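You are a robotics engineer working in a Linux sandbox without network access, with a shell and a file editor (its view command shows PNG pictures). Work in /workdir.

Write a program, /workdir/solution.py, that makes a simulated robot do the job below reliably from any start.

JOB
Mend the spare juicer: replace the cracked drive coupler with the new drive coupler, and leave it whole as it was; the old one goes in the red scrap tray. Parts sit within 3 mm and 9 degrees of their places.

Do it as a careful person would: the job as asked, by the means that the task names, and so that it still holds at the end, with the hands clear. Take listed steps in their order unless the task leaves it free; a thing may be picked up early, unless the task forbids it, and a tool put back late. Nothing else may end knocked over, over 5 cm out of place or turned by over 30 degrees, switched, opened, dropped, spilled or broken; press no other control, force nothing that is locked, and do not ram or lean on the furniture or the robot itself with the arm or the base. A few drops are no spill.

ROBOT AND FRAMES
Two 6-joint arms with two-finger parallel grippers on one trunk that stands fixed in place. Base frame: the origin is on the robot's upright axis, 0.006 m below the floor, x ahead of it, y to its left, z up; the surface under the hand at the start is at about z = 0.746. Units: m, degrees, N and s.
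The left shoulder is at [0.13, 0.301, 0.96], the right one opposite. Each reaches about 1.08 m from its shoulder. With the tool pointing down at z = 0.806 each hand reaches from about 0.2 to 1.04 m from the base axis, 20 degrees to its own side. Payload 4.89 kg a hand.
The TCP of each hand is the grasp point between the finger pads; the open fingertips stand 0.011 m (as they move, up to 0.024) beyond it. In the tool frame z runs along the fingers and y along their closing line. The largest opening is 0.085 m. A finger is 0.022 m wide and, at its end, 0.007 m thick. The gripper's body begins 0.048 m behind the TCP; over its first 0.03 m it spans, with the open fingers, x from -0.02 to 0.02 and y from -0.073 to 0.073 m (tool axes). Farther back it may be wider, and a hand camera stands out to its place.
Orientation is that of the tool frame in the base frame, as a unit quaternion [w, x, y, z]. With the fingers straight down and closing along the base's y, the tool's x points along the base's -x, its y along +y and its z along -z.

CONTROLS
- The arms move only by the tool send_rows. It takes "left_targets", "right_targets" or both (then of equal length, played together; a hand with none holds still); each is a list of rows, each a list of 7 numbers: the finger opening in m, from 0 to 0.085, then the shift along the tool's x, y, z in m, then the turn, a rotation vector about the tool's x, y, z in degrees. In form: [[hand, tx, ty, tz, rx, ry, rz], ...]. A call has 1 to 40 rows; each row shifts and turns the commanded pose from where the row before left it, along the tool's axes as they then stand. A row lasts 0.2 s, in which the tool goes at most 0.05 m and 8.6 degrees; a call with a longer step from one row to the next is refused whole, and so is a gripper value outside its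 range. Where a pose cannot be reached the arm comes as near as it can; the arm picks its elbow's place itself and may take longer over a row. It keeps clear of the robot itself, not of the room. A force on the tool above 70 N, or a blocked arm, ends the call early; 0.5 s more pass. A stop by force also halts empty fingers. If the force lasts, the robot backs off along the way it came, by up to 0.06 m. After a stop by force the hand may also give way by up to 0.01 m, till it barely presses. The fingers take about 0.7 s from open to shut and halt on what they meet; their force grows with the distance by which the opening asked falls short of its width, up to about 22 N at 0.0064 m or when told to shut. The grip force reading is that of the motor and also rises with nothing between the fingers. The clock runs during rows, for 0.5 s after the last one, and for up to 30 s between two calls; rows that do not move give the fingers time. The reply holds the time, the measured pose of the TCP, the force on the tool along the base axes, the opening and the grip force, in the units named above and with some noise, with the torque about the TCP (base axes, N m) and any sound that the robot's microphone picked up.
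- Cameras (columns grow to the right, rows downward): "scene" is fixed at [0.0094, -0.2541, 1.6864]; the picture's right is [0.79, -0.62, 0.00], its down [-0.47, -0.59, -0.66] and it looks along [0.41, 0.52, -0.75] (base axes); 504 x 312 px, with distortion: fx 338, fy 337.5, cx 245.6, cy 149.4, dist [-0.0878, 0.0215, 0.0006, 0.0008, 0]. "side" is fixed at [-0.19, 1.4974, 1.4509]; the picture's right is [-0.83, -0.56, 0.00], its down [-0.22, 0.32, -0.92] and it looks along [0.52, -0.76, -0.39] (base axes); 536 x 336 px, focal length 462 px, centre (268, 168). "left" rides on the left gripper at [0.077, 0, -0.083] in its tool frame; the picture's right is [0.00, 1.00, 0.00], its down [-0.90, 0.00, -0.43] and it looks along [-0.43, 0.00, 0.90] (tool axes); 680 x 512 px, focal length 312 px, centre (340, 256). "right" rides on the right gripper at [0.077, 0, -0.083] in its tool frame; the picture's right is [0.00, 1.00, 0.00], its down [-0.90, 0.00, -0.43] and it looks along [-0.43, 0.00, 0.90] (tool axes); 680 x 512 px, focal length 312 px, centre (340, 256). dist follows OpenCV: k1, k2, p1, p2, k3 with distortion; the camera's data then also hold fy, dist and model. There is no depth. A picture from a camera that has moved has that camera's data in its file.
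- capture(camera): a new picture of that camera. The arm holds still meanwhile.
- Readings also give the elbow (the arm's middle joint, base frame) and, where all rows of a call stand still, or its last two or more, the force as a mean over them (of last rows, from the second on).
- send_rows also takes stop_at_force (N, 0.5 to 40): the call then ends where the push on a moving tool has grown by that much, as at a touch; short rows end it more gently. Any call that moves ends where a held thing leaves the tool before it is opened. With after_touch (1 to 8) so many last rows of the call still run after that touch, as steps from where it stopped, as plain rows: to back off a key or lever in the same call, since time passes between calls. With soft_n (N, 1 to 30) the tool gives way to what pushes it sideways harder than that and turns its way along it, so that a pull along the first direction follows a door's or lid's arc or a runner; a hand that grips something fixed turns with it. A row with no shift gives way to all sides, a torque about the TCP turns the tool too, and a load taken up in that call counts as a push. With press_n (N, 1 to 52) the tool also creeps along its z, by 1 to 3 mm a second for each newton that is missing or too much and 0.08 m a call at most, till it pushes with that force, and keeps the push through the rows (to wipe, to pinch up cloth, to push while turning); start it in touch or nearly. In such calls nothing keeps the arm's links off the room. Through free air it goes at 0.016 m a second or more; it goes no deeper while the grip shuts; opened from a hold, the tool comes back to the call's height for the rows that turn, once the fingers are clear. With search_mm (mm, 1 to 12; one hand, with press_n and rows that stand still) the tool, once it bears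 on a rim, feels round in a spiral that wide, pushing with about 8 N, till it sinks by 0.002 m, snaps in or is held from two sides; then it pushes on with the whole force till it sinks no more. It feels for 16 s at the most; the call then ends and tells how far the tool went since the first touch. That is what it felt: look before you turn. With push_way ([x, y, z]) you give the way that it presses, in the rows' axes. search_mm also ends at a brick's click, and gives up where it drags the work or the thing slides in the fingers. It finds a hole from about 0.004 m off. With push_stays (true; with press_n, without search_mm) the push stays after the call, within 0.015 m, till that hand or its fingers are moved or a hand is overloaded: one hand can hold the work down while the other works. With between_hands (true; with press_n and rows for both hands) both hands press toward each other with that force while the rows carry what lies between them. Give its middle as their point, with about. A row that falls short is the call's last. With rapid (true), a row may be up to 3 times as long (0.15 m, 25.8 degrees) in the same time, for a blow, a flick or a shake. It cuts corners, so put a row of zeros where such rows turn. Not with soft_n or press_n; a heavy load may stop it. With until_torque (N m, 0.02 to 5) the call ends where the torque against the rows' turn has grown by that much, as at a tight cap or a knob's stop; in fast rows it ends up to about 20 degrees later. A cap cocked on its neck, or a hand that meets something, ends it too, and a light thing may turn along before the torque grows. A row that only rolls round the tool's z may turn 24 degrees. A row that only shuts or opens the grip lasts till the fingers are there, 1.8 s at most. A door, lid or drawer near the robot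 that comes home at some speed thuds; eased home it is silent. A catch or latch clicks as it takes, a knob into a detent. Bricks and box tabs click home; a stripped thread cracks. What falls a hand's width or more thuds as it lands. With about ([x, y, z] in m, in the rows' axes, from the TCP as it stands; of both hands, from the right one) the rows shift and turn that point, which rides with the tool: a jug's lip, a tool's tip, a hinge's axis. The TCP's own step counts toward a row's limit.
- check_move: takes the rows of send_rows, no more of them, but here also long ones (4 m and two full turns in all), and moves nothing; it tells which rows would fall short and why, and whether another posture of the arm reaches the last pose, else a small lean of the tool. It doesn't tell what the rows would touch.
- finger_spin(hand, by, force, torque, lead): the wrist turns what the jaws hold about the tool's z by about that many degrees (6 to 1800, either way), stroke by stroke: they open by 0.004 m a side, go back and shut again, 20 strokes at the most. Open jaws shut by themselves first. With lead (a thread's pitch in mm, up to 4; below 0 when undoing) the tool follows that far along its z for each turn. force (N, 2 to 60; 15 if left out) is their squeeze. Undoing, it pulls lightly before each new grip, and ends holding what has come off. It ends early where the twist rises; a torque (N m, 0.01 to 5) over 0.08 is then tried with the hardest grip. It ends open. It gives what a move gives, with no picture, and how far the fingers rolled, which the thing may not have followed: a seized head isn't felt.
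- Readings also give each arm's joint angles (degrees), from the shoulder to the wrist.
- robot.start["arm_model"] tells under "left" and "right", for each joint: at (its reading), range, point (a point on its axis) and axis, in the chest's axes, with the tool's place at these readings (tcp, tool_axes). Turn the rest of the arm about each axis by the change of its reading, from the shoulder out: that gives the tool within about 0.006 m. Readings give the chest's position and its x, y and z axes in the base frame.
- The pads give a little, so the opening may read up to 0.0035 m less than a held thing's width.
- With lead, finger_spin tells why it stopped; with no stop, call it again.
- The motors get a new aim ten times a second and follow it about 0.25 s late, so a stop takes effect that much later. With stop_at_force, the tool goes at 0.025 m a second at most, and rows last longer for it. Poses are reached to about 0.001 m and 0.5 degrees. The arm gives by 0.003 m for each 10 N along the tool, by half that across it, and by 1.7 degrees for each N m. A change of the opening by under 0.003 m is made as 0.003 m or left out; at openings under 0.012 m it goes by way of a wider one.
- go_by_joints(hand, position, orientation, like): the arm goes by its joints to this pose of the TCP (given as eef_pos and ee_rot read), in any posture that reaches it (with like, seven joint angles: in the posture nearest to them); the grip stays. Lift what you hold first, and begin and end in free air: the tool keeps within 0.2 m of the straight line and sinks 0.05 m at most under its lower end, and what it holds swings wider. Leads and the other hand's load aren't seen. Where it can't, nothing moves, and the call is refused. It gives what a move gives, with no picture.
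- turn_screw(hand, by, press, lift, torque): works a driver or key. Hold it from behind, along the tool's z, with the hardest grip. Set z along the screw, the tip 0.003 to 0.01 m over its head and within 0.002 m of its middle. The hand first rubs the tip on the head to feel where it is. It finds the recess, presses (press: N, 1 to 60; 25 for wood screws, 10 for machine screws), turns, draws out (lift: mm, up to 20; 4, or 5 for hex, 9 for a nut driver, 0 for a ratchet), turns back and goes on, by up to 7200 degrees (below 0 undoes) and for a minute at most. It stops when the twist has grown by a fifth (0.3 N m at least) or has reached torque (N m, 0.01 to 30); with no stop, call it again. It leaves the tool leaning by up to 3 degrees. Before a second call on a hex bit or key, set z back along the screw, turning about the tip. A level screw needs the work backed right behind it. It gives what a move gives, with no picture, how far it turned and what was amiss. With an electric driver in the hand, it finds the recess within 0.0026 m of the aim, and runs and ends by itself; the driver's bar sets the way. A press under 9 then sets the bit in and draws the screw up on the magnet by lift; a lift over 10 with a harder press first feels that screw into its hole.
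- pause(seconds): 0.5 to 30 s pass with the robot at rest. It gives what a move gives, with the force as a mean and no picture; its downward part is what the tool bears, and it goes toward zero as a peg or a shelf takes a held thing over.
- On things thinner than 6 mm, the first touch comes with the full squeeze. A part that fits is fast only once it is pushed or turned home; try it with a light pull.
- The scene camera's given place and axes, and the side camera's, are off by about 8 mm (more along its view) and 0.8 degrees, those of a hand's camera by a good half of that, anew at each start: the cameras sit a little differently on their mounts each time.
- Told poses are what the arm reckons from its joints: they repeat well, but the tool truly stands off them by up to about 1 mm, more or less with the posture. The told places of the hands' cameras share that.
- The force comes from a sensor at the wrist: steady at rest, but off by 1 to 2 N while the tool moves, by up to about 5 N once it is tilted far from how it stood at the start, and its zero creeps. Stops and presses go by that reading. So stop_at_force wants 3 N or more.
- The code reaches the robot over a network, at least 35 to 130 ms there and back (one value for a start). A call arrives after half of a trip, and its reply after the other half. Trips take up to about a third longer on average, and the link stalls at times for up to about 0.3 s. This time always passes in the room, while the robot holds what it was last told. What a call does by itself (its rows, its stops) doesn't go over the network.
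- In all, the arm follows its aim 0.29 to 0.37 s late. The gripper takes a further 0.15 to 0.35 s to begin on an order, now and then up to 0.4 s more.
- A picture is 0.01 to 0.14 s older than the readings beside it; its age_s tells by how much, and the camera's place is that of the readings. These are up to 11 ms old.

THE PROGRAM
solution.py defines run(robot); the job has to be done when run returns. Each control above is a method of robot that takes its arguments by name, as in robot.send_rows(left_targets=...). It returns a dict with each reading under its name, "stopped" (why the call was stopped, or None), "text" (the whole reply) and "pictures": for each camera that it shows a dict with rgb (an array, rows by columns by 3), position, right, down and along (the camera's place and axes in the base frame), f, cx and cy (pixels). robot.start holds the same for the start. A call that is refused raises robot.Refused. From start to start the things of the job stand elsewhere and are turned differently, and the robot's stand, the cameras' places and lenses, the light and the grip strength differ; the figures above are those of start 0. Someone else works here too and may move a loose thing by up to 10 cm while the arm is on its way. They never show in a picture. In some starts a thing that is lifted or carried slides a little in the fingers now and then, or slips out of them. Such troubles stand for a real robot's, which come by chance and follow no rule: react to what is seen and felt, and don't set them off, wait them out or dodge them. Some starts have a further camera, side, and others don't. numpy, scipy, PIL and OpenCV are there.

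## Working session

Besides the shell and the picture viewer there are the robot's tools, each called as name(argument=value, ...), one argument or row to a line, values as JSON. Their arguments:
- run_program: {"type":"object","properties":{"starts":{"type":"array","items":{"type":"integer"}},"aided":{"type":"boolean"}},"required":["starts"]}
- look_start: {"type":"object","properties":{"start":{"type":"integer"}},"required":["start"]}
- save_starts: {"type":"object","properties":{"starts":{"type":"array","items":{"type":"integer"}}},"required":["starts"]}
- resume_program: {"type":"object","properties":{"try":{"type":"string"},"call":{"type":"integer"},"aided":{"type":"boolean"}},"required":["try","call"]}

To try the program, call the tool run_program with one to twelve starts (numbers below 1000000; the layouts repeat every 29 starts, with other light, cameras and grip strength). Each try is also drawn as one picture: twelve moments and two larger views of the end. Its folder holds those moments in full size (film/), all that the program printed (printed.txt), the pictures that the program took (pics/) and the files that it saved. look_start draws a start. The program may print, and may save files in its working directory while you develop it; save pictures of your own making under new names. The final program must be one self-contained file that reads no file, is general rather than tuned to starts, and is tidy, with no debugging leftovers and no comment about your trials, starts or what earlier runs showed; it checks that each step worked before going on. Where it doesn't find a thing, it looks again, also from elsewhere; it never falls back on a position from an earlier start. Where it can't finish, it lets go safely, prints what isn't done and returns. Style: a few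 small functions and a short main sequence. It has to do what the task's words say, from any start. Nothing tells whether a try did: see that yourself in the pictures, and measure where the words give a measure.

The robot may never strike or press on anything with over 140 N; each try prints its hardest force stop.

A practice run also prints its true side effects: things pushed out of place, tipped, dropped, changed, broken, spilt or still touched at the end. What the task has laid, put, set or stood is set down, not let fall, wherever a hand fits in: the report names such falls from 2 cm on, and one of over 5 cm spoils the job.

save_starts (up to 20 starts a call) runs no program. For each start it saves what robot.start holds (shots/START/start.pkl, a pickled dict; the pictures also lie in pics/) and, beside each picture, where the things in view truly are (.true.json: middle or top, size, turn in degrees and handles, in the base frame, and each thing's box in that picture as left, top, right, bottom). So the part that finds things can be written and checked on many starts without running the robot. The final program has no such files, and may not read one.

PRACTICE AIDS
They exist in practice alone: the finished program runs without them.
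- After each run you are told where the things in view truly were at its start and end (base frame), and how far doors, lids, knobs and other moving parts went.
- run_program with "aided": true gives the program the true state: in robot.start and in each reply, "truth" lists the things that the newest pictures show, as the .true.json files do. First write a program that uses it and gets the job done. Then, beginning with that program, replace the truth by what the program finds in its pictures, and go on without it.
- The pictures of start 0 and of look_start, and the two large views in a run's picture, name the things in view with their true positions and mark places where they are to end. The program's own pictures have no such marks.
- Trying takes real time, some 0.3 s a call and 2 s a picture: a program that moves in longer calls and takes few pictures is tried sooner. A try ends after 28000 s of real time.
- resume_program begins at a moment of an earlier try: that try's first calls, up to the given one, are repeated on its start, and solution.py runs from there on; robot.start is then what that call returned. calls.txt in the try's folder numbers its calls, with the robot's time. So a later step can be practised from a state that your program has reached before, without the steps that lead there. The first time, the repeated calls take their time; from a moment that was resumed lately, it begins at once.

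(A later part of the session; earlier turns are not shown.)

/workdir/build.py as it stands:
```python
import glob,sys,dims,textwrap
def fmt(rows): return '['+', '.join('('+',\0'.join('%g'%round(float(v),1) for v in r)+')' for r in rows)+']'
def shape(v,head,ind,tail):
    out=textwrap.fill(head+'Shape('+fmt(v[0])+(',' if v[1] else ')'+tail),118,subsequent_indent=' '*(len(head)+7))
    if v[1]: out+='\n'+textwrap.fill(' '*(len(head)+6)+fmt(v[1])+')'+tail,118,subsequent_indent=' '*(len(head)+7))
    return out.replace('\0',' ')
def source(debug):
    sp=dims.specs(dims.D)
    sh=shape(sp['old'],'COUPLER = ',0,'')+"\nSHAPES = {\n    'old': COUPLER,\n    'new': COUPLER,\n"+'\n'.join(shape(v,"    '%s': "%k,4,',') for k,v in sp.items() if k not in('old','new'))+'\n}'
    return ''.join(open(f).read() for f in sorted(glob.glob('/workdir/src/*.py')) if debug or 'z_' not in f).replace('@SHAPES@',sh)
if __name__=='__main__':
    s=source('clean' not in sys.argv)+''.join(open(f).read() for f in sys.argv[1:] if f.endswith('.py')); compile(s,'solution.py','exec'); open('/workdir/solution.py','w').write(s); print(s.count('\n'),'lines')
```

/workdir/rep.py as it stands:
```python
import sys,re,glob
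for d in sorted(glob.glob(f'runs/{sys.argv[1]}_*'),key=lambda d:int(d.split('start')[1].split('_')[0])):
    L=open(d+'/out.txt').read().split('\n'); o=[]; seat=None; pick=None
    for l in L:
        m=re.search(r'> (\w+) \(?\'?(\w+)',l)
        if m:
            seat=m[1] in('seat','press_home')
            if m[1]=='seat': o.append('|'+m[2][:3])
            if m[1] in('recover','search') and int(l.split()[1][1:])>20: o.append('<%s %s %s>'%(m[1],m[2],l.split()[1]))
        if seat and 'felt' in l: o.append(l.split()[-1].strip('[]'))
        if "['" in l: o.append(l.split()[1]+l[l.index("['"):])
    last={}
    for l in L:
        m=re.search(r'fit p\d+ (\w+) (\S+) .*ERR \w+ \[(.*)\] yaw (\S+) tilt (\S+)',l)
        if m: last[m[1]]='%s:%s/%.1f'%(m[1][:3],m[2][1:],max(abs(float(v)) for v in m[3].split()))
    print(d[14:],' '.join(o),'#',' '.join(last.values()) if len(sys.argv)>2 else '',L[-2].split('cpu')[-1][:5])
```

```bash
cd /workdir && cat src/g_job.py
```

```text
# ---------------------------------------------------------------- handling the parts

TRIES = 7
SURE = 0.36
OVERVIEWS = [(0.42, 0.4, 0), (0.42, 0.0, 0), (0.66, 0.0, 10), (0.75, 0.4, 10)]
NUDGES = [shift()] + [turn(z=a) @ shift(r) @ turn(z=-a) for r in (0.0012, 0.0024) for a in (0, 180, 60, 240, 120, 300)]
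TWISTS = [turn(z=a) for a in (0, 8, -8, 16, -16, 24, -24, 32, -32, 41, -41)]


def lack(balls, obstacles):
    """How much higher the balls would have to be to clear the obstacles."""
    over = norm(balls[:, None, :2] - obstacles[:, :2], axis=2) < balls[:, 3:] + obstacles[:, 2] + 0.01
    return (obstacles[:, 3] - balls[:, 2:3] + balls[:, 3:])[over].max()


class Mender:
    """The left hand looks and carries; the right one steadies the juicer."""

    def __init__(self, robot):
        self.robot, self.left, self.right = robot, Arm(robot, 'left'), Arm(robot, 'right')
        self.table, self.stack = Table(), ['base', 'old'] + LOOSE
        self.held, self.in_hand = None, None

    # ------------------------------------------------------------ getting about

    def trouble(self, arm, hands, target=None):
        """For each pose of the hand, how far it is out of reach or in the way of things other than the target."""
        obstacles = self.table.obstacles(but=self.held)
        if target is not None:
            obstacles = obstacles[norm(obstacles[:, :2] - target[:2], axis=1) > np.minimum(obstacles[:, 2], 0.06)]
        return np.array([3 * strain + max(0, lack(balls, obstacles)) for balls, strain in map(arm.limbs, hands)])

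    def best(self, options, target=None):
        """Of (pose, cost) pairs for the left hand, the cheapest pose that is free of trouble."""
        hands, costs = zip(*options)
        return hands[np.argmin(costs + 300 * self.trouble(self.left, hands, target))]

    def travel(self, arm, goal):
        """Go to goal over the top of whatever stands on the way."""
        path = [arm.hand()] + arm.between(arm.hand(), goal, 0.035)
        obstacles, needs = self.table.obstacles(but=self.held), []
        for pose in path:
            balls = arm.limbs(pose)[0]
            if self.held and arm is self.left:
                load, radius = pose @ self.in_hand, SHAPES[self.held].radius * self.table.scale
                balls = np.vstack([balls, [*load[:2, 3], self.table.span(self.held, load)[0] + radius, radius]])
            needs.append(pose[2, 3] + lack(balls, obstacles) + 0.02)
        heights = ndimage.grey_dilation(needs, structure=[-0.06, -0.04, -0.02, 0, 0, 0, -0.02, -0.04, -0.06], mode='nearest')
        arm.move(*[shift(z=max(0, height - pose[2, 3])) @ pose for pose, height in zip(path, heights)], goal)

    # ------------------------------------------------------------ looking

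    def picture(self):
        picture = self.robot.capture(camera='left')['pictures']['left']
        return View(picture, self.left.hand(), self.left.read('opening'))

    def look(self, point, height, angle=None, lean=0):
        """A picture from about this height over a point, with the camera on the side that angle gives."""
        self.left.grip = 0 if self.held else OPEN
        over = self.left.facing(point)
        side = 0 if angle is None else angle - yaw(over)
        self.travel(self.left, self.best(
            (over @ turn(y=lean + more) @ turn(z=side + off) @ shift(z=height + back), abs(more) / 30 + abs(off) / 60 + back * 10)
            for more, off, back in product(range(-24, 50, 8), (0, 45, -45, 90, -90, 180), (0, 0.04, 0.1))))
        return self.picture()

    def overviews(self):
        for x, y, lean in OVERVIEWS:
            self.travel(self.left, shift(x, y, 1.21) @ turn(z=180) @ turn(y=lean))
            yield self.picture()

    def around(self, point):
        """Pictures of the table round a point, then of all of it."""
        point = np.r_[point[:2], self.table.level]
        for height, angle in ((0.26, 0), (0.3, 100), (0.3, -100)):
            yield self.look(point, height, yaw(self.left.facing(point)) + angle)
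        yield from self.overviews()

    def survey(self):
        """Find the juicer, the tray, the new coupler and the free parts of the table."""
        self.stand_by()
        far, tried = list(self.overviews()), []
        height = PARTS['strainer'].seat * self.table.scale
        for guess in self.table.likely(far, ['strainer'], [shift(z=self.table.level + height)], 'light', height):
            if len(tried) < 3 and all(norm((guess - other)[:2, 3]) > 0.08 for other in tried):
                tried.append(guess)
        for guess in tried:
            self.table = Table()
            self.table.poses['strainer'] = guess
            top = guess[:3, 3] + (0, 0, 0.095)
            near = [self.look(top, 0.06, yaw(self.left.facing(top)) + angle, lean) for angle, lean in ((90, 0), (0, 30), (-90, 0))]
            if self.table.calibrate(near, far) > 0.25:
                break
        else:
            raise Failed('the juicer was not found')
        self.table.chart(far + near)
        any(map(self.table.find_tray, far))
        self.search('new', chain(far, self.around(top)))

    def recognise(self, view, names):
        """Fit the parts to a picture, near where they are thought to be; tell whether they are there."""
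        table, first = self.table, names[0]
        angles = range(0, 90, 10) if first in COUPLERS and tilt(table.poses[first]) < 45 else (0,)
        table.snap([view], names, offsets(0.02, 0.002), angles)
        if first == 'base':
            return table.fit([view], names, [0.005, 0.005, 0, 0, 0, 2]) > 0.25
        score = table.fit([view], names, [0.005, 0.005, 0.002, 3, 3, 5])
        if first == 'bowl':
            table.snap([view], names, NO_OFFSET, range(0, 360, 3))
            score = table.fit([view], names, [0.005, 0.005, 0.002, 3, 3, 5])
        elif tilt(table.poses[first]) < 45:
            table.poses[first] @= turn(z=90 * round((yaw(table.poses['base']) - yaw(table.poses[first])) / 90))
        return score > SURE

    def inspect(self, names):
        """Look at the parts from close by; give the picture if they are there."""
        for _ in range(3):
            pose = self.table.poses[names[-1]]
            top = np.r_[self.table.middle(names[-1])[:2], max(self.table.span(name, self.table.poses[name])[1] for name in names)]
            view = self.look(top, 0.045, yaw(pose))
            if not self.recognise(view, names):
                return None
            if norm(self.table.middle(names[-1])[:2] - top[:2]) < 0.015:
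                return view
        return None

    def search(self, name, views):
        """Find a part on the table, standing or lying."""
        table, names = self.table, [name]
        postures = [turn(z=yaw(table.poses['base']) + angle) for angle in ((0, 30, 60) if name in COUPLERS else (0,))]
        if name in ('cone', *COUPLERS):
            postures += [turn(z=angle) @ turn(y=102 if name in COUPLERS else 95) @ shift(z=-0.025) for angle in range(0, 360, 20)]
        postures = [table.rest(name, posture, table.level) for posture in postures]
        for view in views:
            found = []
            for guess in table.likely([view], names, postures, PARTS[name].colour, 0.02)[:6]:
                table.place(names, guess)
                found.append((table.fit([view], names, [0.005, 0.005, 0.001, 3, 3, 10]), table.poses[name]))
            score, pose = max(found, key=lambda pair: pair[0], default=(0, None))
            if score > 0.3:
                table.place(names, pose)
                if self.inspect(names):
                    return
        raise Failed(f'the {LABELS[name]} was not found')

    def locate_juicer(self):
        """Bring up to date where the juicer stands, with all that sits on it."""
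        last = self.table.poses['base']
        views = self.around(last[:, 3])
        while not self.inspect(self.stack):
            self.table.place(self.stack, last)
            view = next(views, None)
            if view is None:
                raise Failed('the juicer was lost from sight')
            self.table.snap([view], self.stack, offsets(0.12, 0.004))
            self.table.snap([view], self.stack, offsets(0.002, 0.002), range(-45, 46, 3))

    def locate(self, name):
        """Bring up to date where a part is and whether it sits on the juicer."""
        if name in self.stack:
            return self.locate_juicer()
        last = self.table.middle(name)
        if not self.inspect([name]):
            self.search(name, self.around(last))
        if PARTS[name].guide in self.stack or name == 'cone':
            x, y, z, _, _, angle = split(inv(self.table.poses['base']) @ self.table.poses[name])
            if (np.hypot(x, y) < 0.006 and abs(z - PARTS[name].seat * self.table.scale) < 0.003
                    and tilt(self.table.poses[name]) < 3.5 and (name != 'bowl' or abs(angle) < 8)):
                self.stack.append(name)

    def check_hold(self):
        """See how the held part sits in the fingers."""
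        if self.left.read('opening') < 0.4 * PARTS[self.held].width:
            raise Missed('it slipped out of the fingers')
        view, names = self.picture(), [self.held]
        self.table.place(names, view.hand @ self.in_hand)
        self.table.snap([view], names, offsets(0.003, 0.001, np.arange(-0.008, 0.005, 0.001)))
        if self.table.fit([view], names, [0.002, 0.002, 0.003, 2, 2, 4]) > 0.3:
            self.in_hand = inv(view.hand) @ self.table.poses[self.held]

    # ------------------------------------------------------------ taking and putting down

    def grasps(self, name):
        """Ways to take a part where it is, as (pose of the hand, cost)."""
        pose, part, scale = self.table.poses[name], PARTS[name], self.table.scale
        radius, height = np.multiply(part.pinch, scale)
        sides = range(-180, 180, 30) if radius else (0, 90, -90, 180)
        for side, way, lean in product(sides, {radius, -radius}, (0,) if radius else range(-60, 61, 10)):
            grasp = turn(z=side) @ shift(0, way, height) @ turn(y=lean) @ shift(z=fingertip(part.width * scale) - 0.011)
            if name != 'bowl' or grasp[0, 3] < 0.7 * radius:
                far = norm((pose @ grasp)[:2, 3] - self.left.shoulder[:2])
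                yield pose @ grasp, abs(side) / 200 + abs(lean) / 10 + tilt(pose @ grasp) ** 2 / 900 + far

    def pick(self, name):
        table, part, pose = self.table, PARTS[name], self.table.poses[name]
        self.left.grip, self.stack = part.gap, [other for other in self.stack if other != name]
        on_juicer = norm((pose - table.poses['base'])[:2, 3]) < 0.06
        stuck = name in COUPLERS and on_juicer and tilt(pose) < 10
        if stuck:
            hand = self.steady(name)
        else:
            hands, costs = zip(*self.grasps(name))
            seated = [shift(z=0.07) @ table.poses['base'] @ shift(z=part.seat) @ inv(pose) @ hand for hand in hands]
            costs += np.minimum(0.9, 100 * self.trouble(self.left, seated, table.middle('base')))
            hand = self.best(zip(hands, costs), table.middle(name))
            self.travel(self.left, hand @ shift(z=0.05))
        self.left.feel(hand, 6)
        if norm((self.left.hand() - hand)[:3, 3]) > 0.006:
            raise Missed('the fingers met something')
        self.left.fingers(0)
        if not 0.4 * part.width < self.left.read('opening') < part.width * table.scale + 0.01:
            raise Missed('the fingers did not get it')
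        self.held, self.in_hand = name, inv(self.left.hand()) @ pose
        rise = self.stack_top() - table.span(name, pose)[0] + 0.02 if on_juicer else 0.04
        self.left.move(shift(z=rise) @ self.left.hand(), step=0.008)
        self.check_hold()
        if stuck:
            self.stand_by()

    def steady(self, name):
        """Bring the left hand over a coupler and hold the juicer down by its collar with the right one."""
        table = self.table
        self.right.grip = 0.052 * table.scale
        collar = self.right.facing(apply(table.poses['base'], np.array([0, 0, 0.1012 * table.scale])))
        options = []
        for swing, lean in product(range(-45, 46, 15), (50, 58)):
            hold = collar @ turn(z=swing) @ shift(0.002, 0, 0.009) @ turn(y=lean) @ shift(z=fingertip(self.right.grip))
            for hand, cost in self.grasps(name):
                if tilt(hand) < 8:
                    a, b = self.left.limbs(hand)[0], self.right.limbs(hold)[0]
                    crowding = np.maximum(0, 0.025 + a[:, 3:] + b[:, 3] - norm(a[:, None, :3] - b[:, :3], axis=2)).sum()
                    trouble = self.trouble(self.left, [hand], collar[:, 3]) + self.trouble(self.right, [hold], collar[:, 3])
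                    options.append((300 * trouble[0] + 30 * crowding + abs(swing) / 200, hand, hold))
        _, hand, hold = min(options, key=lambda option: option[0])
        self.travel(self.left, hand @ shift(z=0.1))
        self.travel(self.right, shift(z=0.015) @ hold @ shift(z=0.07))
        self.right.move(shift(z=0.012) @ hold, step=0.015)
        if not self.right.feel(shift(z=-0.012) @ hold):
            raise Missed('the right hand did not find the juicer')
        self.right.follow([shift(z=-0.006) @ self.right.hand()], 0.002)
        self.left.move(hand @ shift(z=0.04))
        return hand

    def stand_by(self):
        """Take the right hand out of the left one's way."""
        if tilt(self.right.hand()) > 30:
            self.right.move(shift(z=0.012) @ self.right.hand(), shift(z=0.012) @ self.right.hand() @ shift(z=0.09), step=0.015)
        self.travel(self.right, self.right.facing(self.right.shoulder + (0.3, -0.2, 0.24)))

    def stack_top(self):
        return max(self.table.span(name, self.table.poses[name])[1] for name in self.stack)

    def release(self):
        self.table.poses[self.held] = self.left.hand() @ self.in_hand
        self.left.fingers(PARTS[self.held].gap)
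        self.held = None
        self.left.move(self.left.hand() @ shift(z=0.05), step=0.012)

    def set_down(self, spots, floor):
        """Stand the held part on the best of these (spot, cost) pairs."""
        table, name, options = self.table, self.held, []
        for (spot, cost), off, lean in product(spots, range(-180, 180, 45), (0, 10, 20) if name in COUPLERS else (0,)):
            over = self.left.facing(spot)
            pose = table.rest(name, over @ turn(y=lean) @ turn(z=yaw(table.poses['base']) + off - yaw(over)), floor)
            options.append((pose @ inv(self.in_hand), cost + abs(off) / 45 + lean / 5))
        hands, costs = zip(*options)
        costs += 300 * np.array([self.left.limbs(shift(z=0.08) @ hand)[1] for hand in hands])
        hand = self.best(zip(hands, costs), table.tray if floor > table.level else None)
        self.travel(self.left, shift(z=0.07) @ hand)
        self.check_hold()
        self.left.feel(shift(z=-0.012) @ hand)
        pose = self.left.hand() @ self.in_hand
        if abs(table.span(name, pose)[0] - floor) > 0.008:
            table.bare &= norm(GRID - pose[:2, 3], axis=2) > 0.04
            raise Missed('it did not come down on a free spot')
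        self.release()
        table.poses[name] = shift(*pose[:2, 3], floor) @ turn(z=yaw(pose))

    def park(self):
        """Stand the held part on a free spot near the juicer."""
        table, radius = self.table, SHAPES[self.held].radius * self.table.scale
        room = depth_in(table.bare) - radius
        for x, y, r, _ in table.obstacles(but=self.held)[1:]:
            room = np.minimum(room, norm(GRID - (x, y), axis=2) - r - radius)
        reach = norm(GRID - self.left.shoulder[:2], axis=2)
        cost = (norm(GRID - table.middle('base')[:2], axis=2) + 5 * np.maximum(0, 0.06 - room) + 500 * np.maximum(0, 0.02 - room)
                + 20 * np.maximum(0, abs(reach - 0.57) - 0.2) + 20 * np.maximum(0, 0.32 - GRID[..., 0]))[::6, ::6].ravel()
        self.set_down([(GRID[::6, ::6].reshape(-1, 2)[i], cost[i]) for i in np.argsort(cost)[:80]], table.level)

    def scrap(self):
        """Stand the held coupler in the tray."""
        table = self.table
        if not any(map(table.find_tray, self.overviews() if table.tray is None else self.around(table.tray))):
            raise Failed('the scrap tray was not found')
        self.set_down([(table.tray, 0)], table.level + 0.004)

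    def seat(self):
        """Lower the held part on to the juicer, feeling for the way in."""
        table, name = self.table, self.held
        guide = table.poses[PARTS[name].guide]
        goal = shift(*guide[:2, 3], table.level + PARTS[name].seat * table.scale) @ turn(z=yaw(guide if name == 'cone' else table.poses['base']))
        above = self.stack_top() - goal[2, 3] + 0.008
        self.travel(self.left, shift(z=above) @ goal @ inv(self.in_hand))
        for nudge in (TWISTS if name == 'cone' else []) + NUDGES:
            self.check_hold()
            hand = goal @ nudge @ inv(self.in_hand)
            self.left.move(shift(z=above - 0.002) @ hand)
            self.left.feel(shift(z=-0.006) @ hand, 15 if name == 'new' else 4)
            if name == 'new':
                self.check_hold()
            short = (self.left.hand() @ self.in_hand - goal)[2, 3]
            if short < (0.018 * table.scale if name == 'new' else 0.003):
                self.release()
                return name == 'new' and self.press_home()
            above = short + 0.007
            self.left.move(shift(z=above) @ hand, step=0.008)
        self.left.move(shift(z=self.stack_top() - goal[2, 3] + 0.01) @ hand, step=0.008)
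        self.park()
        self.locate_juicer()

    def press_home(self):
        """Push the new coupler down with the shut fingertips."""
        top = self.table.span('new', self.table.poses['new'])[1]
        hand = shift(*self.table.middle('new')[:2], top + fingertip(0)) @ turn(z=yaw(self.left.hand()))
        self.left.fingers(0)
        self.left.move(shift(z=0.006) @ hand)
        self.left.feel(shift(z=-0.035) @ hand, 40)
        self.left.move(shift(z=0.025) @ hand, step=0.012)

    def recover(self):
        """After a step that failed: let go of nothing that is held, and get both hands into free air."""
        self.left.send(np.zeros((8, 6)))
        if self.held and self.left.read('opening') < 0.4 * PARTS[self.held].width:
            pose = self.left.hand() @ self.in_hand
            on_juicer = norm((pose - self.table.poses['base'])[:2, 3]) < 0.05
            floor = self.table.level + on_juicer * PARTS[self.held].seat * self.table.scale
            self.table.poses[self.held], self.held = shift(*pose[:2, 3], floor) @ turn(z=yaw(pose)), None
        if not self.held and self.left.grip == 0:
            self.left.fingers(min(OPEN, self.left.read('opening') + 0.02))
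        self.left.follow([shift(z=0.06) @ self.left.hand()], 0.012)
        self.stand_by()

    def bring(self, name, put, done):
        """Take a part and put it somewhere, until a look at it shows that this is done."""
        for _ in range(TRIES):
            try:
                if not self.held:
                    self.locate(name)
                    if done(name):
                        return
                    self.pick(name)
                if tilt(self.in_hand) > 8 and name != 'old':
                    self.park()
                else:
                    put()
            except Missed as trouble:
                print(f'{LABELS[name]}: {trouble}; trying again')
                self.recover()
        raise Failed(f'the {LABELS[name]} could not be put in its place')

    def parked(self, name):
        pose = self.table.poses[name]
        return tilt(pose) < 5 and pose[2, 3] < self.table.level + 0.01 and norm((pose - self.table.poses['base'])[:2, 3]) > 0.13

    def scrapped(self, name):
        return self.table.tray is not None and norm(self.table.middle(name)[:2] - self.table.tray) < 0.035

    def seated(self, name):
        return name in self.stack


def run(robot):
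    mender = Mender(robot)
    try:
        mender.survey()
        for name in reversed(LOOSE):
            mender.bring(name, mender.park, mender.parked)
        mender.bring('old', mender.scrap, mender.scrapped)
        mender.locate_juicer()
        for name in ['new'] + LOOSE:
            mender.bring(name, mender.seat, mender.seated)
        print('The juicer is mended.')
    except (Failed, Missed, robot.Refused) as trouble:
        print(f'Not done: {trouble}')
```

```bash
cd /workdir && ls runs | tail -30; cat dims.py; cat dims.json; cat vis.py; cat fitdims.py; cat tr.py mont.py
```

```text
006_start0
007_start0
007_start10
007_start16
007_start17
007_start19
007_start21
007_start7
007_start8
008_start0
008_start10
008_start16
009_start0
009_start10
009_start109
009_start142
009_start17
009_start19
009_start21
009_start213
009_start7
009_start8
010_start0
010_start21
011_start0
011_start21
012_start0
012_start10
012_start16
012_start21
import json,os
D=dict(bR=69.5,bZ=5,bT=63.2,ro=36.5,ro2=36.5,ri=22.3,rz=101,lx0=49,lx1=61,ly0=10.3,ly1=16.3,lz=99.4,sh=3.6,
 cR=20.6,cz=7.2,cp=7.4,ct=59,
 wR=66.4,wi=62.1,wz=54.3,wf=13.1,to=16.1,ti=12.5,tz=37.6,wb=0.0,sx=95.5,so=9.6,si=7.1,sz0=8.1,sz1=24.2,szf=11,
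 fR=67.9,fz0=15.8,fz1=18.6,so2=60.2,si2=57.1,sz=33.7,sf=3.8,hr=12.5,
 nR=25.3,nz=16.6,nb=0.,n1=23.5,n2=21.1,n3=15.2,n4=7.5,
 vR=66.8,vi=65.8,vz=28.1,vt=46.5,vh=51.1,kr=11.2,kr2=11.2,kz=71.2)
if os.path.exists('dims.json'): D.update(json.load(open('dims.json')))
def specs(D):
    globals().update(D)
    cpl=([(0,cb),(cR,cb),(cR,cz),(0,cz)],[(-cp,cp,-cp,cp,cz,ct)])
    return dict(
     base=([(0,bZ),(bR,bZ),(bT,93.6),(ro2,93.6),(ro,rz),(ri,rz),(ri,93.6),(0,93.6)],[(lx0,lx1,ly0,ly1,93.6,lz),(lx0,lx1,-ly1,-ly0,93.6,lz),(-sh,sh,-sh,sh,93.6,114.2)]),
     old=cpl,new=cpl,
     bowl=([(ti,wb),(wR,wb),(wR,wz),(wi,wz),(wi,wf),(to,wf),(to,tz),(ti,tz),(ti,wb)],[(66,sx,si,so,sz0,sz1),(66,sx,-so,-si,sz0,sz1),(66,sx,-so,so,sz0,szf)]),
     strainer=([(hr,sb),(so2,sb),(so2,fz0),(fR,fz0),(fR,fz1),(so2,fz1),(so2,sz),(si2,sz),(si2,sf),(hr,sf),(hr,sb)],[]),
     cone=([(0,nb),(nR,nb),(nR,nz),(nR-0.3,nz),(n2,28.1),(n3,40.1),(n4,50.1),(0,54.3)],[]),
     cover=([(0,vb),(vR,vb),(vi,vz),(vt,vh),(kr2,vh),(kr2,kz),(kr,kz+2),(0,kz+2)],[]))
{"bR": 69.0627760772796, "bZ": 2.870190965676783, "bT": 62.5633634182258, "ro": 35.55933842418386, "ro2": 37.3886152940423, "ri": 22.73829494525822, "rz": 101.27379739084604, "lx0": 49.0027937442227, "lx1": 58.31326195850957, "ly0": 10.772328741783468, "ly1": 16.248124292093344, "lz": 100.93987582084387, "sh": 3.6144000000000003, "cR": 20.724145185538813, "cz": 7.079870763335912, "cp": 7.406452861676106, "ct": 60.331720527271024, "wR": 66.64622804478508, "wi": 61.86274967734102, "wz": 53.77897642082025, "wf": 13.268594002727626, "to": 15.874410364827995, "ti": 12.39557417410296, "tz": 36.76297239014345, "wb": 13.804910217147114, "sx": 93.61949505499948, "so": 9.40368306141402, "si": 6.778620321987472, "sz0": 1.5593709045661421, "sz1": 25.200711105098843, "szf":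 12.967341543484071, "fR": 67.64928224501493, "fz0": 17.229233831843896, "fz1": 17.28321142863485, "so2": 60.518442046639976, "si2": 57.14871688740573, "sz": 33.035307455502874, "sf": 3.199429036837872, "hr": 12.343322328385751, "nR": 25.457699159336563, "nz": 18.697944987223288, "nb": 0.5915000491561879, "n1": 25.556902626679236, "n2": 23.270389374310877, "n3": 17.078672188708556, "n4": 7.53, "vR": 65.95267664035147, "vi": 66.32483239677266, "vz": 27.575949495157392, "vt": 46.92578799679737, "vh": 49.69702741996377, "kr": 10.47671662208277, "kr2": 11.434815917121618, "kz": 68.27555120719214, "cb": 0.48586272855280066, "vb": 2.557146478805092, "sb": 9.640580209917623}import pickle,dims,time
import build; exec(build.source(False))
np.set_printoptions(precision=2,suppress=True,linewidth=200)
SHAPES={k:Shape(*v) for k,v in dims.specs(dims.D).items()}
N=dict(cover='juicer cover',cone='reamer cone',strainer='pulp strainer',bowl='juicer bowl',old='cracked drive coupler',new='new drive coupler',tray='red scrap tray',base='spare juicer')
SEAT=dict(base=0,old=0.0936,bowl=0.0936,strainer=0.1321,cone=0.1376,cover=0.1505)
FLIP=np.diag([1.,-1,-1,1])
def true(e,k):
    t=e['truth'][N[k]]; return shift(*t['centre'])@turn(z=t['yaw']-90)@shift(-0.0145*e['s'] if k=='bowl' else 0,0,-t['size'][2]/2)
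def load(d):
    return pickle.load(open(f'runs/{d}/log.pkl','rb'))
def view(e): return View(e['pic'],e['T']@FLIP,e['opening'])
def draw(sc,v,rgb,names,size=500,pad=12):
    px=sc.project(v,sc.edges(v,names)[0])
    if not len(px): px=np.array([[0,0],[680,512.]])
    c=(px.min(0)+px.max(0))/2; w=np.ptp(px,axis=0).max()+2*pad; k=size/w
    M=np.array([[k,0,size/2-k*c[0]],[0,k,size/2-k*c[1]]])
    im=cv2.warpAffine((255*(rgb/255.)**0.7).astype(np.uint8),M,(size,size),flags=cv2.INTER_CUBIC)
    for p in px@M[:,:2].T+M[:,2]: cv2.circle(im,tuple(np.int32(np.round(p*16))),14,(0,255,0),-1,cv2.LINE_AA,4)
    return im
def sheet(ims,cols=4,f='pics/m.png'):
    ims=ims+[ims[0]*0]*(-len(ims)%cols); cv2.imwrite(f,np.vstack([np.hstack(ims[i:i+cols]) for i in range(0,len(ims),cols)])[...,::-1])
from vis import *
import json,sys
runs=sys.argv[2:]
S=[]
for d in runs:
    log=load(d); sc=Scene(); sc.scale=s=log[0]['s']; J=true(log[4],'base'); J[2,3]=log[0]['z0']
    sc.poses={k:J@shift(z=h*sc.scale) for k,h in SEAT.items()}
    V=[view(e) for e in log[:8]]
    g=np.arange(-.014,.0141,.001); off=np.array([(a,b,0) for a in g for b in g])
    v=V[4]; o=off[sc.match([v],['strainer','bowl'],off@v.told[:3,:3].T,2).argmax()]; sc.mount=shift(*-o)
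    sc.fit(V,['base','strainer','bowl'],[.002,.002,.002,0,0,5,.01]+[.01]*3+[.6]*3,(8,5,3,2,2))
    items=[(v,['base','strainer','bowl','cone','old'],['base','strainer','bowl'],None) for v in V]
    left=['cone','strainer','bowl','old','base']
    for k in left[:4]:
        for e in [e for e in log if e['tag']=='look' and e['part']==k][:1]:
            if norm((true(e,k)-J)[:2,3])<.0012 and e['truth'][N['base']]['centre']==log[4]['truth'][N['base']]['centre']: items.append((view(e),list(left),[k,'base'] if k!='bowl' else [k,'base','old'],None))
        left=left[1:]
    for e in log:
        k=e['part']
        if e['tag'] in('left','look') and k in('cover','cone','new','bowl','strainer') and abs(true(e,k)[2,3]-J[2,3])<.002 and e['truth'][N[k]]['tilt']<1:
            items.append((view(e),[k],[k],true(e,k)))
    for it in items: del it[0].log,it[0].grain
    x=np.r_[(sc.poses['base']-J)[:3,3],wrap(yaw(sc.poses['base'])-yaw(J)),sc.scale/s-1,split(sc.mount),np.zeros(3*len(items))]
    S.append(dict(d=d,J=J,s=s,items=items,x=x))
def setup(st,x,i):
    v,occ,names,P=st['items'][i]; sc=Scene(); sc.scale=st['s']*(1+x[4]); sc.mount=join(x[5:11])
    if P is None: J=shift(*x[:3])@st['J']@turn(z=x[3]); sc.poses={k:J@shift(z=SEAT[k]*sc.scale) for k in occ}
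    else: q=x[11+3*i:14+3*i]; sc.poses={names[0]:shift(q[0],q[1],st['J'][2,3]+x[2]-P[2,3])@P@turn(z=q[2])}
    return sc
def pts(sc,v,k,SH,eye):
    p,a=SH[k].edges(eye); return apply(sc.poses[k],np.stack([p,p+.001*a])*sc.scale)
D=dict(dims.D); keys=list(D); D0=np.array([D[k] for k in keys])
for it in range(int(sys.argv[1])):
    sp=dims.specs(D); SHAPES.update({k:Shape(*v) for k,v in sp.items()})
    PS=[{k:Shape(*v) for k,v in dims.specs({**D,q:D[q]+1e-4}).items() if v!=sp[k]} for q in keys]
    n=len(keys); A=np.eye(n)*4; b=np.zeros(n); keep=[]; stat={}
    for st in S:
        x=st['x']; m=len(x); sig=np.r_[[.0005]*3,.5,.003,[.01]*3,[.6]*3,[.001,.001,1]*len(st['items'])]
        H=np.zeros((n+m,n+m)); g=np.zeros(n+m); H[n:,n:]+=np.diag(9/sig**2); g[n:]+=9*x/sig**2
        for i,(v,occ,names,P) in enumerate(st['items']):
            sc=setup(st,x,i)
            for k in names:
                eye=(inv(sc.poses[k])@v.told@sc.mount)[:3,3]/sc.scale
                E=pts(sc,v,k,SHAPES,eye); vis=sc.visible(v,E[0],k)
                if vis.sum()<5: continue
                px,nr=sc.trace(v,E[:,vis]); off,w=v.nearest_edges(px,nr,4 if it<2 and not dims.os.path.exists('dims.json') else 2.5); w=w/np.sqrt(1+(off/.5)**2)/.4
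                Jm=np.zeros((len(px),n+m))
                for j,sh in enumerate(PS):
                    if k in sh:
                        q=pts(sc,v,k,sh,eye)[0]
                        if len(q)==len(vis): Jm[:,j]=((sc.project(v,q[vis])-px)*nr).sum(1)/1e-4
                for j in [*range(11),*range(11+3*i,14+3*i)]:
                    y=x.copy(); y[j]+=1e-5; s2=setup(st,y,i); Jm[:,n+j]=((s2.project(v,pts(s2,v,k,SHAPES,eye)[0,vis])-px)*nr).sum(1)/1e-5
                Jm[:,:n][abs(Jm[:,:n])>20]=0
                Jm*=w[:,None]; H+=Jm.T@Jm; g-=Jm.T@(w*off); stat.setdefault(k,[]).extend(abs(off[w>.5]))
        Hi=inv(H[n:,n:]); A+=H[:n,:n]-H[:n,n:]@Hi@H[n:,:n]; b+=g[:n]-H[:n,n:]@Hi@g[n:]; keep.append((Hi,H[n:,:n],g[n:]))
    dd=-1.3*np.linalg.solve(A,b)
    for st,(Hi,B,g) in zip(S,keep): st['x']=st['x']-Hi@(g+B@dd)
    for q,d in zip(keys,dd): D[q]+=d
    print(it,abs(dd).max().round(2),{k:round(float(np.median(v)),2) for k,v in stat.items()})
print({k:round(float(v),1) for k,v in D.items()}); json.dump(D,open('dims.json','w'))
for st in S: print(st['d'],st['x'][:11]*[1e3,1e3,1e3,1,100,1e3,1e3,1e3,1,1,1])
pickle.dump({st['d']:st['x'][:11] for st in S},open('cal.pkl','wb'))
import json,pickle,glob,numpy as np
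def truth(s):
    T={}
    for f in glob.glob(f'shots/{s}/pics/*.true.json'):
        for t in json.load(open(f))['things']: T[t['name']]=t
    return T
def start(s): return pickle.load(open(f'shots/{s}/start.pkl','rb'))
import sys,glob
from PIL import Image, ImageDraw
def mont(files,out,cols=3,scale=1.0,rot=False,crop=None):
    ims=[Image.open(f).convert('RGB') for f in files]
    if crop: ims=[i.crop(crop) for i in ims]
    if rot: ims=[i.rotate(180) for i in ims]
    ims=[i.resize((int(i.width*scale),int(i.height*scale)),Image.LANCZOS) for i in ims]
    w=max(i.width for i in ims);h=max(i.height for i in ims)
    W=Image.new('RGB',(w*cols,h*((len(ims)+cols-1)//cols)))
    for j,i in enumerate(ims):
        ImageDraw.Draw(i).text((2,2),files[j].replace('runs/','').replace('/pics',''),fill=(255,255,0))
        W.paste(i,((j%cols)*w,(j//cols)*h))
    W.save(out)
if __name__=='__main__':
    import argparse
    a=argparse.ArgumentParser();a.add_argument('f',nargs='+');a.add_argument('-o',default='pics/m.png');a.add_argument('-c',type=int,default=3);a.add_argument('-s',type=float,default=1);a.add_argument('-r',action='store_true');a.add_argument('-x',type=int,nargs=4)
    a=a.parse_args(); mont(a.f,a.o,a.c,a.s,a.r,a.x)
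```

```bash
cd /workdir && python3 rep.py 012 v; grep -n '^ *[0-9]* c[0-9]* >' runs/012_start0*/out.txt | tail -40
```

```text
0 |new 4.9 37.3 |bow 5.5 |str 5.1 |con 5.6 <search cone c169> c193['stops so far: 1, the hardest at 80 N'] <recover None c193> c194['stops so far: 1, the hardest at 80 N'] c195['stops so far: 1, the hardest at 80 N'] c196['stops so far: 1, the hardest at 80 N'] c197['stops so far: 2, the hardest at 80 N'] <recover None c197> c198['stops so far: 2, the hardest at 80 N'] c199['stops so far: 2, the hardest at 80 N'] c200['stops so far: 2, the hardest at 80 N'] c201['stops so far: 3, the hardest at 90 N'] <recover None c201> c202['stops so far: 3, the hardest at 90 N'] c203['stops so far: 3, the hardest at 90 N'] c204['stops so far: 3, the hardest at 90 N'] c205['stops so far: 4, the hardest at 90 N'] <recover None c205> c206['stops so far: 4, the hardest at 90 N'] c207['stops so far: 4, the hardest at 90 N'] c208['stops so far: 4, the hardest at 90 N'] c209['stops so far: 5, the hardest at 90 N'] <recover None c209> c210['stops so far: 5, the hardest at 90 N'] c211['stops so far: 5, the hardest at 90 N'] c212['stops so far: 5, the hardest at 90 N'] c213['stops so far: 6, the hardest at 90 N'] <recover None c213> c214['stops so far: 6, the hardest at 90 N'] c215['stops so far: 6, the hardest at 90 N'] c216['stops so far: 6, the hardest at 90 N'] # str:.80/1.3 new:.78/0.8 cov:.73/1.1 con:.26/275.8 bow:.76/1.2 old:.70/1.3 bas:.62/0.7  52.5
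10  #   0.91
16 <search new c103> |new 5.4 37.6 |bow 5.6 |str 5.6 |con 5.4 |con 5.5 |con 5.9 |con 6.1 |con  |con 5.6 <search cone c250> <recover None c278> # str:.78/1.2 new:.77/1.2 cov:.64/1.3 con:.53/537.0 bow:.76/1.5 old:.68/1.1 bas:.70/1.8  64.8
21 |new 22.4 21.2 |new 23.5  |new 24.1 21.4 <recover new c186> |new 25.2 25.8 |new 23.6 27.2 # str:.80/0.2 new:.68/1.1 cov:.65/1.0 con:.61/0.9 bow:.72/0.6 old:.68/0.6 bas:.67/0.3  36.2
79:138 c52 > park strainer
87:152 c57 > locate ('strainer',)
90:155 c59 > locate ('bowl',)
93:159 c61 > pick ('bowl',)
101:171 c66 > park bowl
109:186 c71 > locate ('bowl',)
113:189 c73 > locate ('old',)
116:194 c75 > pick ('old',)
117:194 c75 > steady ('old',)
135:245 c91 > scrap old
146:265 c99 > locate ('old',)
151:277 c103 > locate ('new',)
154:280 c105 > pick ('new',)
162:291 c110 > seat new
174:305 c118 > press_home None
180:312 c122 > locate ('new',)
183:315 c124 > locate ('bowl',)
187:319 c126 > pick ('bowl',)
195:331 c131 > seat bowl
204:345 c137 > locate ('bowl',)
208:348 c139 > locate ('strainer',)
211:353 c141 > pick ('strainer',)
219:364 c146 > seat strainer
228:377 c152 > locate ('strainer',)
231:379 c154 > locate ('cone',)
234:383 c156 > pick ('cone',)
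242:394 c161 > seat cone
251:406 c167 > locate ('cone',)
254:408 c169 > search ('cone',)
309:486 c193 > recover None
313:492 c196 > locate ('cone',)
315:495 c197 > recover None
319:502 c200 > locate ('cone',)
321:505 c201 > recover None
325:512 c204 > locate ('cone',)
327:515 c205 > recover None
331:521 c208 > locate ('cone',)
333:524 c209 > recover None
337:531 c212 > locate ('cone',)
339:533 c213 > recover None
```

```bash
cd /workdir && sed -n 242,312p runs/012_start0/out.txt | cut -c1-190; ls runs/012_start0 runs/012_start0/pics | head -90 | tr '\n' ' '
```

```text
394 c161 > seat cone
398 c162       l 13 [ 470.3  340.7  946.3    0.8   -2.  -137.5] F [-0.4 -0.1 -0.2] o 50.4 21.9  
398 c163    fit p45 cone 0.48 [ 470.8  340.5  922.3   -0.1   -0.5 -137.5] ERR cone [0.5 0.5 1.5] yaw 0.5 tilt 0.5/2
398 c163    hold [  0.6   0.1 -24.   -0.4  -1.7   0.1]
399 c164       l 3 [ 471.7  342.   943.2    0.8   -2.  -137. ] F [-0.1 -0.1 -0.2] o 50.4 21.8  
402 c165       l 12 [ 471.9  342.5  908.9    0.7   -1.6 -137. ] F [-0.3 -0.6  0.5] o 50.4 22.0 stopped in row 11 (left hand): the force on the tool changed by as much as was a 
402 c165    felt left [0.4 0.2 5.6]
404 c166       l 1 [ 471.7  342.5  909.     0.7   -1.6 -137. ] F [-0.5 -0.2  0.1] o 75.6 0.1  
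406 c167       l 7 [ 470.4  342.2  959.1    0.7   -1.6 -137. ] F [-0.2 -0.4 -1. ] o 75.6 0.2  
406 c167 > locate ('cone',)
408 c168       l 5 [ 472.6  341.9  984.1   -0.     0.1 -136.9] F [-0.2 -0.4 -0.1] o 85.2 0.0  
408 c169    fit p46 cone 0.34 [ 468.1  342.7  885.5    6.4    0.4 -136.9] ERR cone [-3.7 -2.3  1.6] yaw 0.1 tilt 6.4/0
408 c169 > search ('cone',)
411 c170       l 12 [ 471.9  342.6 1007.5   -0.1    0.   169.4] F [-0.3 -0.3 -0.8] o 85.2 0.0  
411 c171    fit p47 cone 0.00 [484.9 284.  774.5  61.1  72.8 -40. ] ERR cone [  33.7  -75.4 -138.8] yaw 7.0 tilt 95.0/0
411 c171    fit p47 cone 0.36 [577.  376.9 774.6  29.2  90.1 -17.8] ERR cone [ 130.8   26.5 -138.7] yaw 29.2 tilt 94.8/0
411 c171    fit p47 cone 0.00 [500.6 276.5 774.5  32.5  89.3 -20. ] ERR cone [  54.1  -74.7 -138.8] yaw 27.0 tilt 95.0/0
411 c171    fit p47 cone 0.00 [492.6 276.5 774.5  32.5  89.3 -20. ] ERR cone [  46.1  -74.7 -138.8] yaw 27.0 tilt 95.0/0
411 c171    fit p47 cone 0.32 [ 634.4  569.5  774.3   92.9  -19.2 -101.8] ERR cone [ 156.9  201.  -139. ] yaw 35.2 tilt 94.9/0
411 c171    fit p47 cone 0.00 [480.9 284.  774.5  61.1  72.8 -40. ] ERR cone [  29.7  -75.4 -138.8] yaw 7.0 tilt 95.0/0
420 c172       l 29 [614.5 367.8 884.8   0.9   8.  -18.2] F [-0.3  0.  -0.4] o 85.2 0.0  
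420 c173    fit p48 cone 0.03 [576.7 355.5 774.9  28.7  90.8 -17.3] ERR cone [ 130.5    5.3 -138.6] yaw 29.7 tilt 95.2/0
425 c174       l 16 [ 471.6  341.3 1047.1   -0.    -0.2  -90.2] F [ 0.2 -0.3 -0.5] o 85.2 0.0  
425 c175    fit p49 cone 0.33 [628.  573.2 774.9  94.9 -13.7 -98.1] ERR cone [ 152.1  204.5 -138.9] yaw 38.9 tilt 95.9/0
425 c175    fit p49 cone 0.20 [ 635.7  586.6  774.7   83.   -46.1 -118.9] ERR cone [ 150.6  220.9 -138.6] yaw 18.1 tilt 94.9/0
425 c175    fit p49 cone 0.26 [627.6 542.  776.6 -97.5 -19.  101.2] ERR cone [ 150.5  226.3 -138.8] yaw -31.8 tilt 99.3/0
425 c175    fit p49 cone 0.24 [622.4 551.8 775.2 -94.9  18.8  78.7] ERR cone [ 155.6  236.3 -139. ] yaw 35.7 tilt 96.7/0
425 c175    fit p49 cone 0.35 [ 631.7  559.   747.5    2.4    0.7 -138.1] ERR cone [ 160.1  215.9 -136.3] yaw -1.1 tilt 2.5/0
425 c175    fit p49 cone 0.25 [613.  547.9 774.6 -34.2  88.6  21.2] ERR cone [ 166.2  215.7 -138.8] yaw -21.8 tilt 95.0/0
434 c176       l 24 [542.4 536.3 913.    9.4 -38.9 176.7] F [-2.8 -1.4  0.9] o 85.2 0.1  
434 c177    fit p50 cone 0.25 [ 648.6  560.3  746.3    5.3    0.6 -138.1] ERR cone [ 176.9  215.8 -137.6] yaw -1.1 tilt 5.3/0
441 c178       l 28 [ 472.   342.5 1047.4   -0.1    0.1   69.2] F [ 0.  -0.1 -0.4] o 85.2 0.1  
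441 c179    fit p51 cone 0.39 [415.3 253.1 773.6  82.3  42.7 -62.7] ERR cone [ -44.2 -113.  -138.7] yaw -15.7 tilt 92.7/0
441 c179    fit p51 cone 0.00 [ 512.3  300.5  774.5   93.6  -16.5 -100. ] ERR cone [  35.6  -68.2 -138.8] yaw 37.0 tilt 95.0/0
441 c179    fit p51 cone 0.42 [433.1 245.5 775.1  -3.4 -96.3 177.8] ERR cone [ -65.9  -95.5 -138.9] yaw 44.8 tilt 96.4/0
441 c179    fit p51 cone 0.40 [ 439.1  249.8  774.7   30.8  -90.3 -161.3] ERR cone [ -58.5 -101.  -138.9] yaw -24.3 tilt 95.4/0
441 c179    fit p51 cone 0.11 [511.3 317.9 774.6  82.3  47.6 -59.9] ERR cone [  52.9  -47.5 -138.8] yaw -12.9 tilt 95.1/0
441 c179    fit p51 cone 0.10 [ 518.6  307.5  747.5    0.    -0.1 -138.1] ERR cone [  46.6  -34.5 -136.3] yaw -1.1 tilt 0.1/0
448 c180       l 20 [406.5 246.1 945.2  -0.1  -0.2 177.9] F [-0.1  0.1  0. ] o 85.2 0.1  
448 c181    fit p52 cone 0.06 [420.9 257.5 775.3  -3.4 -96.5 177.8] ERR cone [ -78.1  -83.6 -138.8] yaw 44.8 tilt 96.5/0
451 c182       l 13 [ 421.   399.7 1209.5    0.     0.5  179.8] F [-0.4  0.  -0.6] o 85.2 0.1  
451 c183    fit p53 cone 0.00 [484.6 284.5 774.5  32.5  89.3 -20. ] ERR cone [  38.1  -66.7 -138.8] yaw 27.0 tilt 95.0/0
451 c183    fit p53 cone 0.01 [ 503.   267.3  747.5   -0.1    0.2 -138.1] ERR cone [  31.   -74.6 -136.3] yaw -1.1 tilt 0.2/0
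451 c183    fit p53 cone 0.37 [494.4 272.7 774.6  60.2  73.6 -39.2] ERR cone [  43.4  -86.4 -138.8] yaw 7.8 tilt 95.0/0
451 c183    fit p53 cone 0.00 [484.6 284.5 774.5  32.5  89.3 -20. ] ERR cone [  38.1  -66.7 -138.8] yaw 27.0 tilt 95.0/0
451 c183    fit p53 cone 0.00 [488.9 280.  774.5  61.1  72.8 -40. ] ERR cone [  37.7  -79.4 -138.8] yaw 7.0 tilt 95.0/0
451 c183    fit p53 cone 0.53 [ 525.9  386.6  747.6   -0.2   -0.3 -138.1] ERR cone [  53.7   44.7 -136.2] yaw -1.1 tilt 0.4/0
459 c184       l 13 [ 527.1  387.8  947.8   -0.    -0.3 -138.1] F [-0.5 -0.1  0.2] o 85.2 0.0  
459 c185    fit p54 cone 0.00 [ 505.9  366.6  747.6   -0.2   -0.3 -138.1] ERR cone [  33.7   24.7 -136.2] yaw -1.1 tilt 0.4/0
464 c186       l 19 [ 420.4   -0.4 1209.7    0.2   -0.2 -179.8] F [ 0.1  0.2 -1. ] o 85.2 0.0  
464 c187    fit p55 cone 0.41 [ 461.1  469.8  747.8   -0.1   -4.  -138.1] ERR cone [ -12.8  127.9 -136.1] yaw -1.1 tilt 4.0/0
464 c187    fit p55 cone 0.28 [ 463.4  492.   747.3   -0.2   -1.3 -138.1] ERR cone [  -9.2  150.1 -136.5] yaw -1.1 tilt 1.3/0
464 c187    fit p55 cone 0.33 [ 565.   432.8  747.6    1.2    2.1 -138.1] ERR cone [  94.    90.3 -136.2] yaw -1.1 tilt 2.4/0
464 c187    fit p55 cone 0.31 [ 645.2  578.1  774.1   63.   -70.  -137.8] ERR cone [ 153.   218.  -138.9] yaw -0.8 tilt 94.2/0
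464 c187    fit p55 cone 0.32 [ 632.   576.4  747.6   -0.4   -6.  -138.1] ERR cone [ 157.2  234.5 -136.3] yaw -1.1 tilt 6.0/0
464 c187    fit p55 cone 0.29 [448.1 489.3 773.8  80.1  47.5 -59.3] ERR cone [ -10.   123.9 -138.6] yaw -12.3 tilt 93.1/0
472 c188       l 22 [ 459.9  468.1  946.2   -0.3    0.1 -138.2] F [ 0.2 -0.3  0.3] o 85.2 0.0  
473 c189       l 3 [ 459.   470.   947.1    0.2   -0.2 -138.1] F [ 0.3 -0.3 -0.2] o 85.2 0.2  
473 c190    fit p56 cone 0.00 [ 443.8  477.1  747.8   -0.1   -4.  -138.1] ERR cone [ -30.1  135.2 -136. ] yaw -1.1 tilt 4.0/0
479 c191       l 24 [ 660.     0.  1209.5   -0.1   -9.6  179.8] F [-0.2  0.1 -0.4] o 85.2 0.1  
479 c192    fit p57 cone 0.18 [748.9 483.2 775.5 -95.7  13.4  82.2] ERR cone [ 280.6  167.9 -138.7] yaw 39.2 tilt 96.7/0
479 c192    fit p57 cone 0.34 [736.8 593.4 774.7  81.9  49.  -59. ] ERR cone [ 278.7  228.2 -138.9] yaw -12.0 tilt 95.4/0
479 c192    fit p57 cone 0.27 [744.  555.9 774.7 -81.1  49.2  58.7] ERR cone [ 286.   237.1 -138.6] yaw 15.7 tilt 94.9/0
479 c192    fit p57 cone 0.31 [735.5 587.6 774.9  61.6  73.1 -40.1] ERR cone [ 284.2  228.2 -138.8] yaw 6.9 tilt 95.6/0
479 c192    fit p57 cone 0.09 [ 752.4  596.7  774.    92.1  -16.6 -100.2] ERR cone [ 275.6  228.  -138.6] yaw 36.8 tilt 93.6/0
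479 c192    fit p57 cone 0.26 [ 747.3  569.6  747.3   -2.     1.2 -138.1] ERR cone [ 275.8  228.6 -136.5] yaw -1.1 tilt 2.3/0
486 c193       l 26 [ 770.2  575.7  982.6   -1.1    8.6 -103.6] F [ 0.8 -0.3  4. ] o 85.2 0.1 stopped in row 26 (left hand): the force on the tool passed its limit at 80 N (t ['stops so far:
486 c193 > recover None
488 c194       l 8 [ 770.2  575.7  982.6   -1.1    8.5 -103.6] F [ 1.  -0.3  3.9] o 85.2 0.1  ['stops so far: 1, the hardest at 80 N']
490 c195       l 7 [ 770.1  575.9 1041.9   -1.2    8.4 -103.6] F [-0.1  0.4 -0.8] o 85.2 0.0  ['stops so far: 1, the hardest at 80 N']
492 c196       r 5 [ 359.7 -619.9 1200.2    0.1   -0.   146.2] F [-0.5 -0.7  0. ] o 52.3 0.2  ['stops so far: 1, the hardest at 80 N']
runs/012_start0: calls.txt film film.png log.pkl out.txt pics printed.txt solution.py  runs/012_start0/pics: 000_left.json 000_left.png 000_right.json 000_right.png 000_scene.json 000_scene.png 000_side.json 000_side.png 004_left.json 004_left.png 007_left.json 007_left.png 009_left.json 009_left.png 012_left.json 012_left.png 015_left.json 015_left.png 018_left.json 018_left.png 021_left.json 021_left.png 024_left.json 024_left.png 026_left.json 026_left.png 033_left.json 033_left.png 036_left.json 036_left.png 042_left.json 042_left.png 045_left.json 045_left.png 051_left.json 051_left.png 054_left.json 054_left.png 060_left.json 060_left.png 063_left.json 063_left.png 069_left.json 069_left.png 072_left.json 072_left.png 078_left.json 078_left.png 080_left.json 080_left.png 087_left.json 087_left.png 089_left.json 089_left.png 095_left.json 095_left.png 098_left.json 098_left.png 111_left.json 111_left.png 120_left.json 120_left.png 123_left.json 123_left.png 129_left.json 129_left.png 131_left.json 131_left.png 133_left.json 133_left.png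 139_left.json 139_left.png 141_left.json 141_left.png 144_left.json 144_left.png 154_left.json 154_left.png 156_left.json 
```

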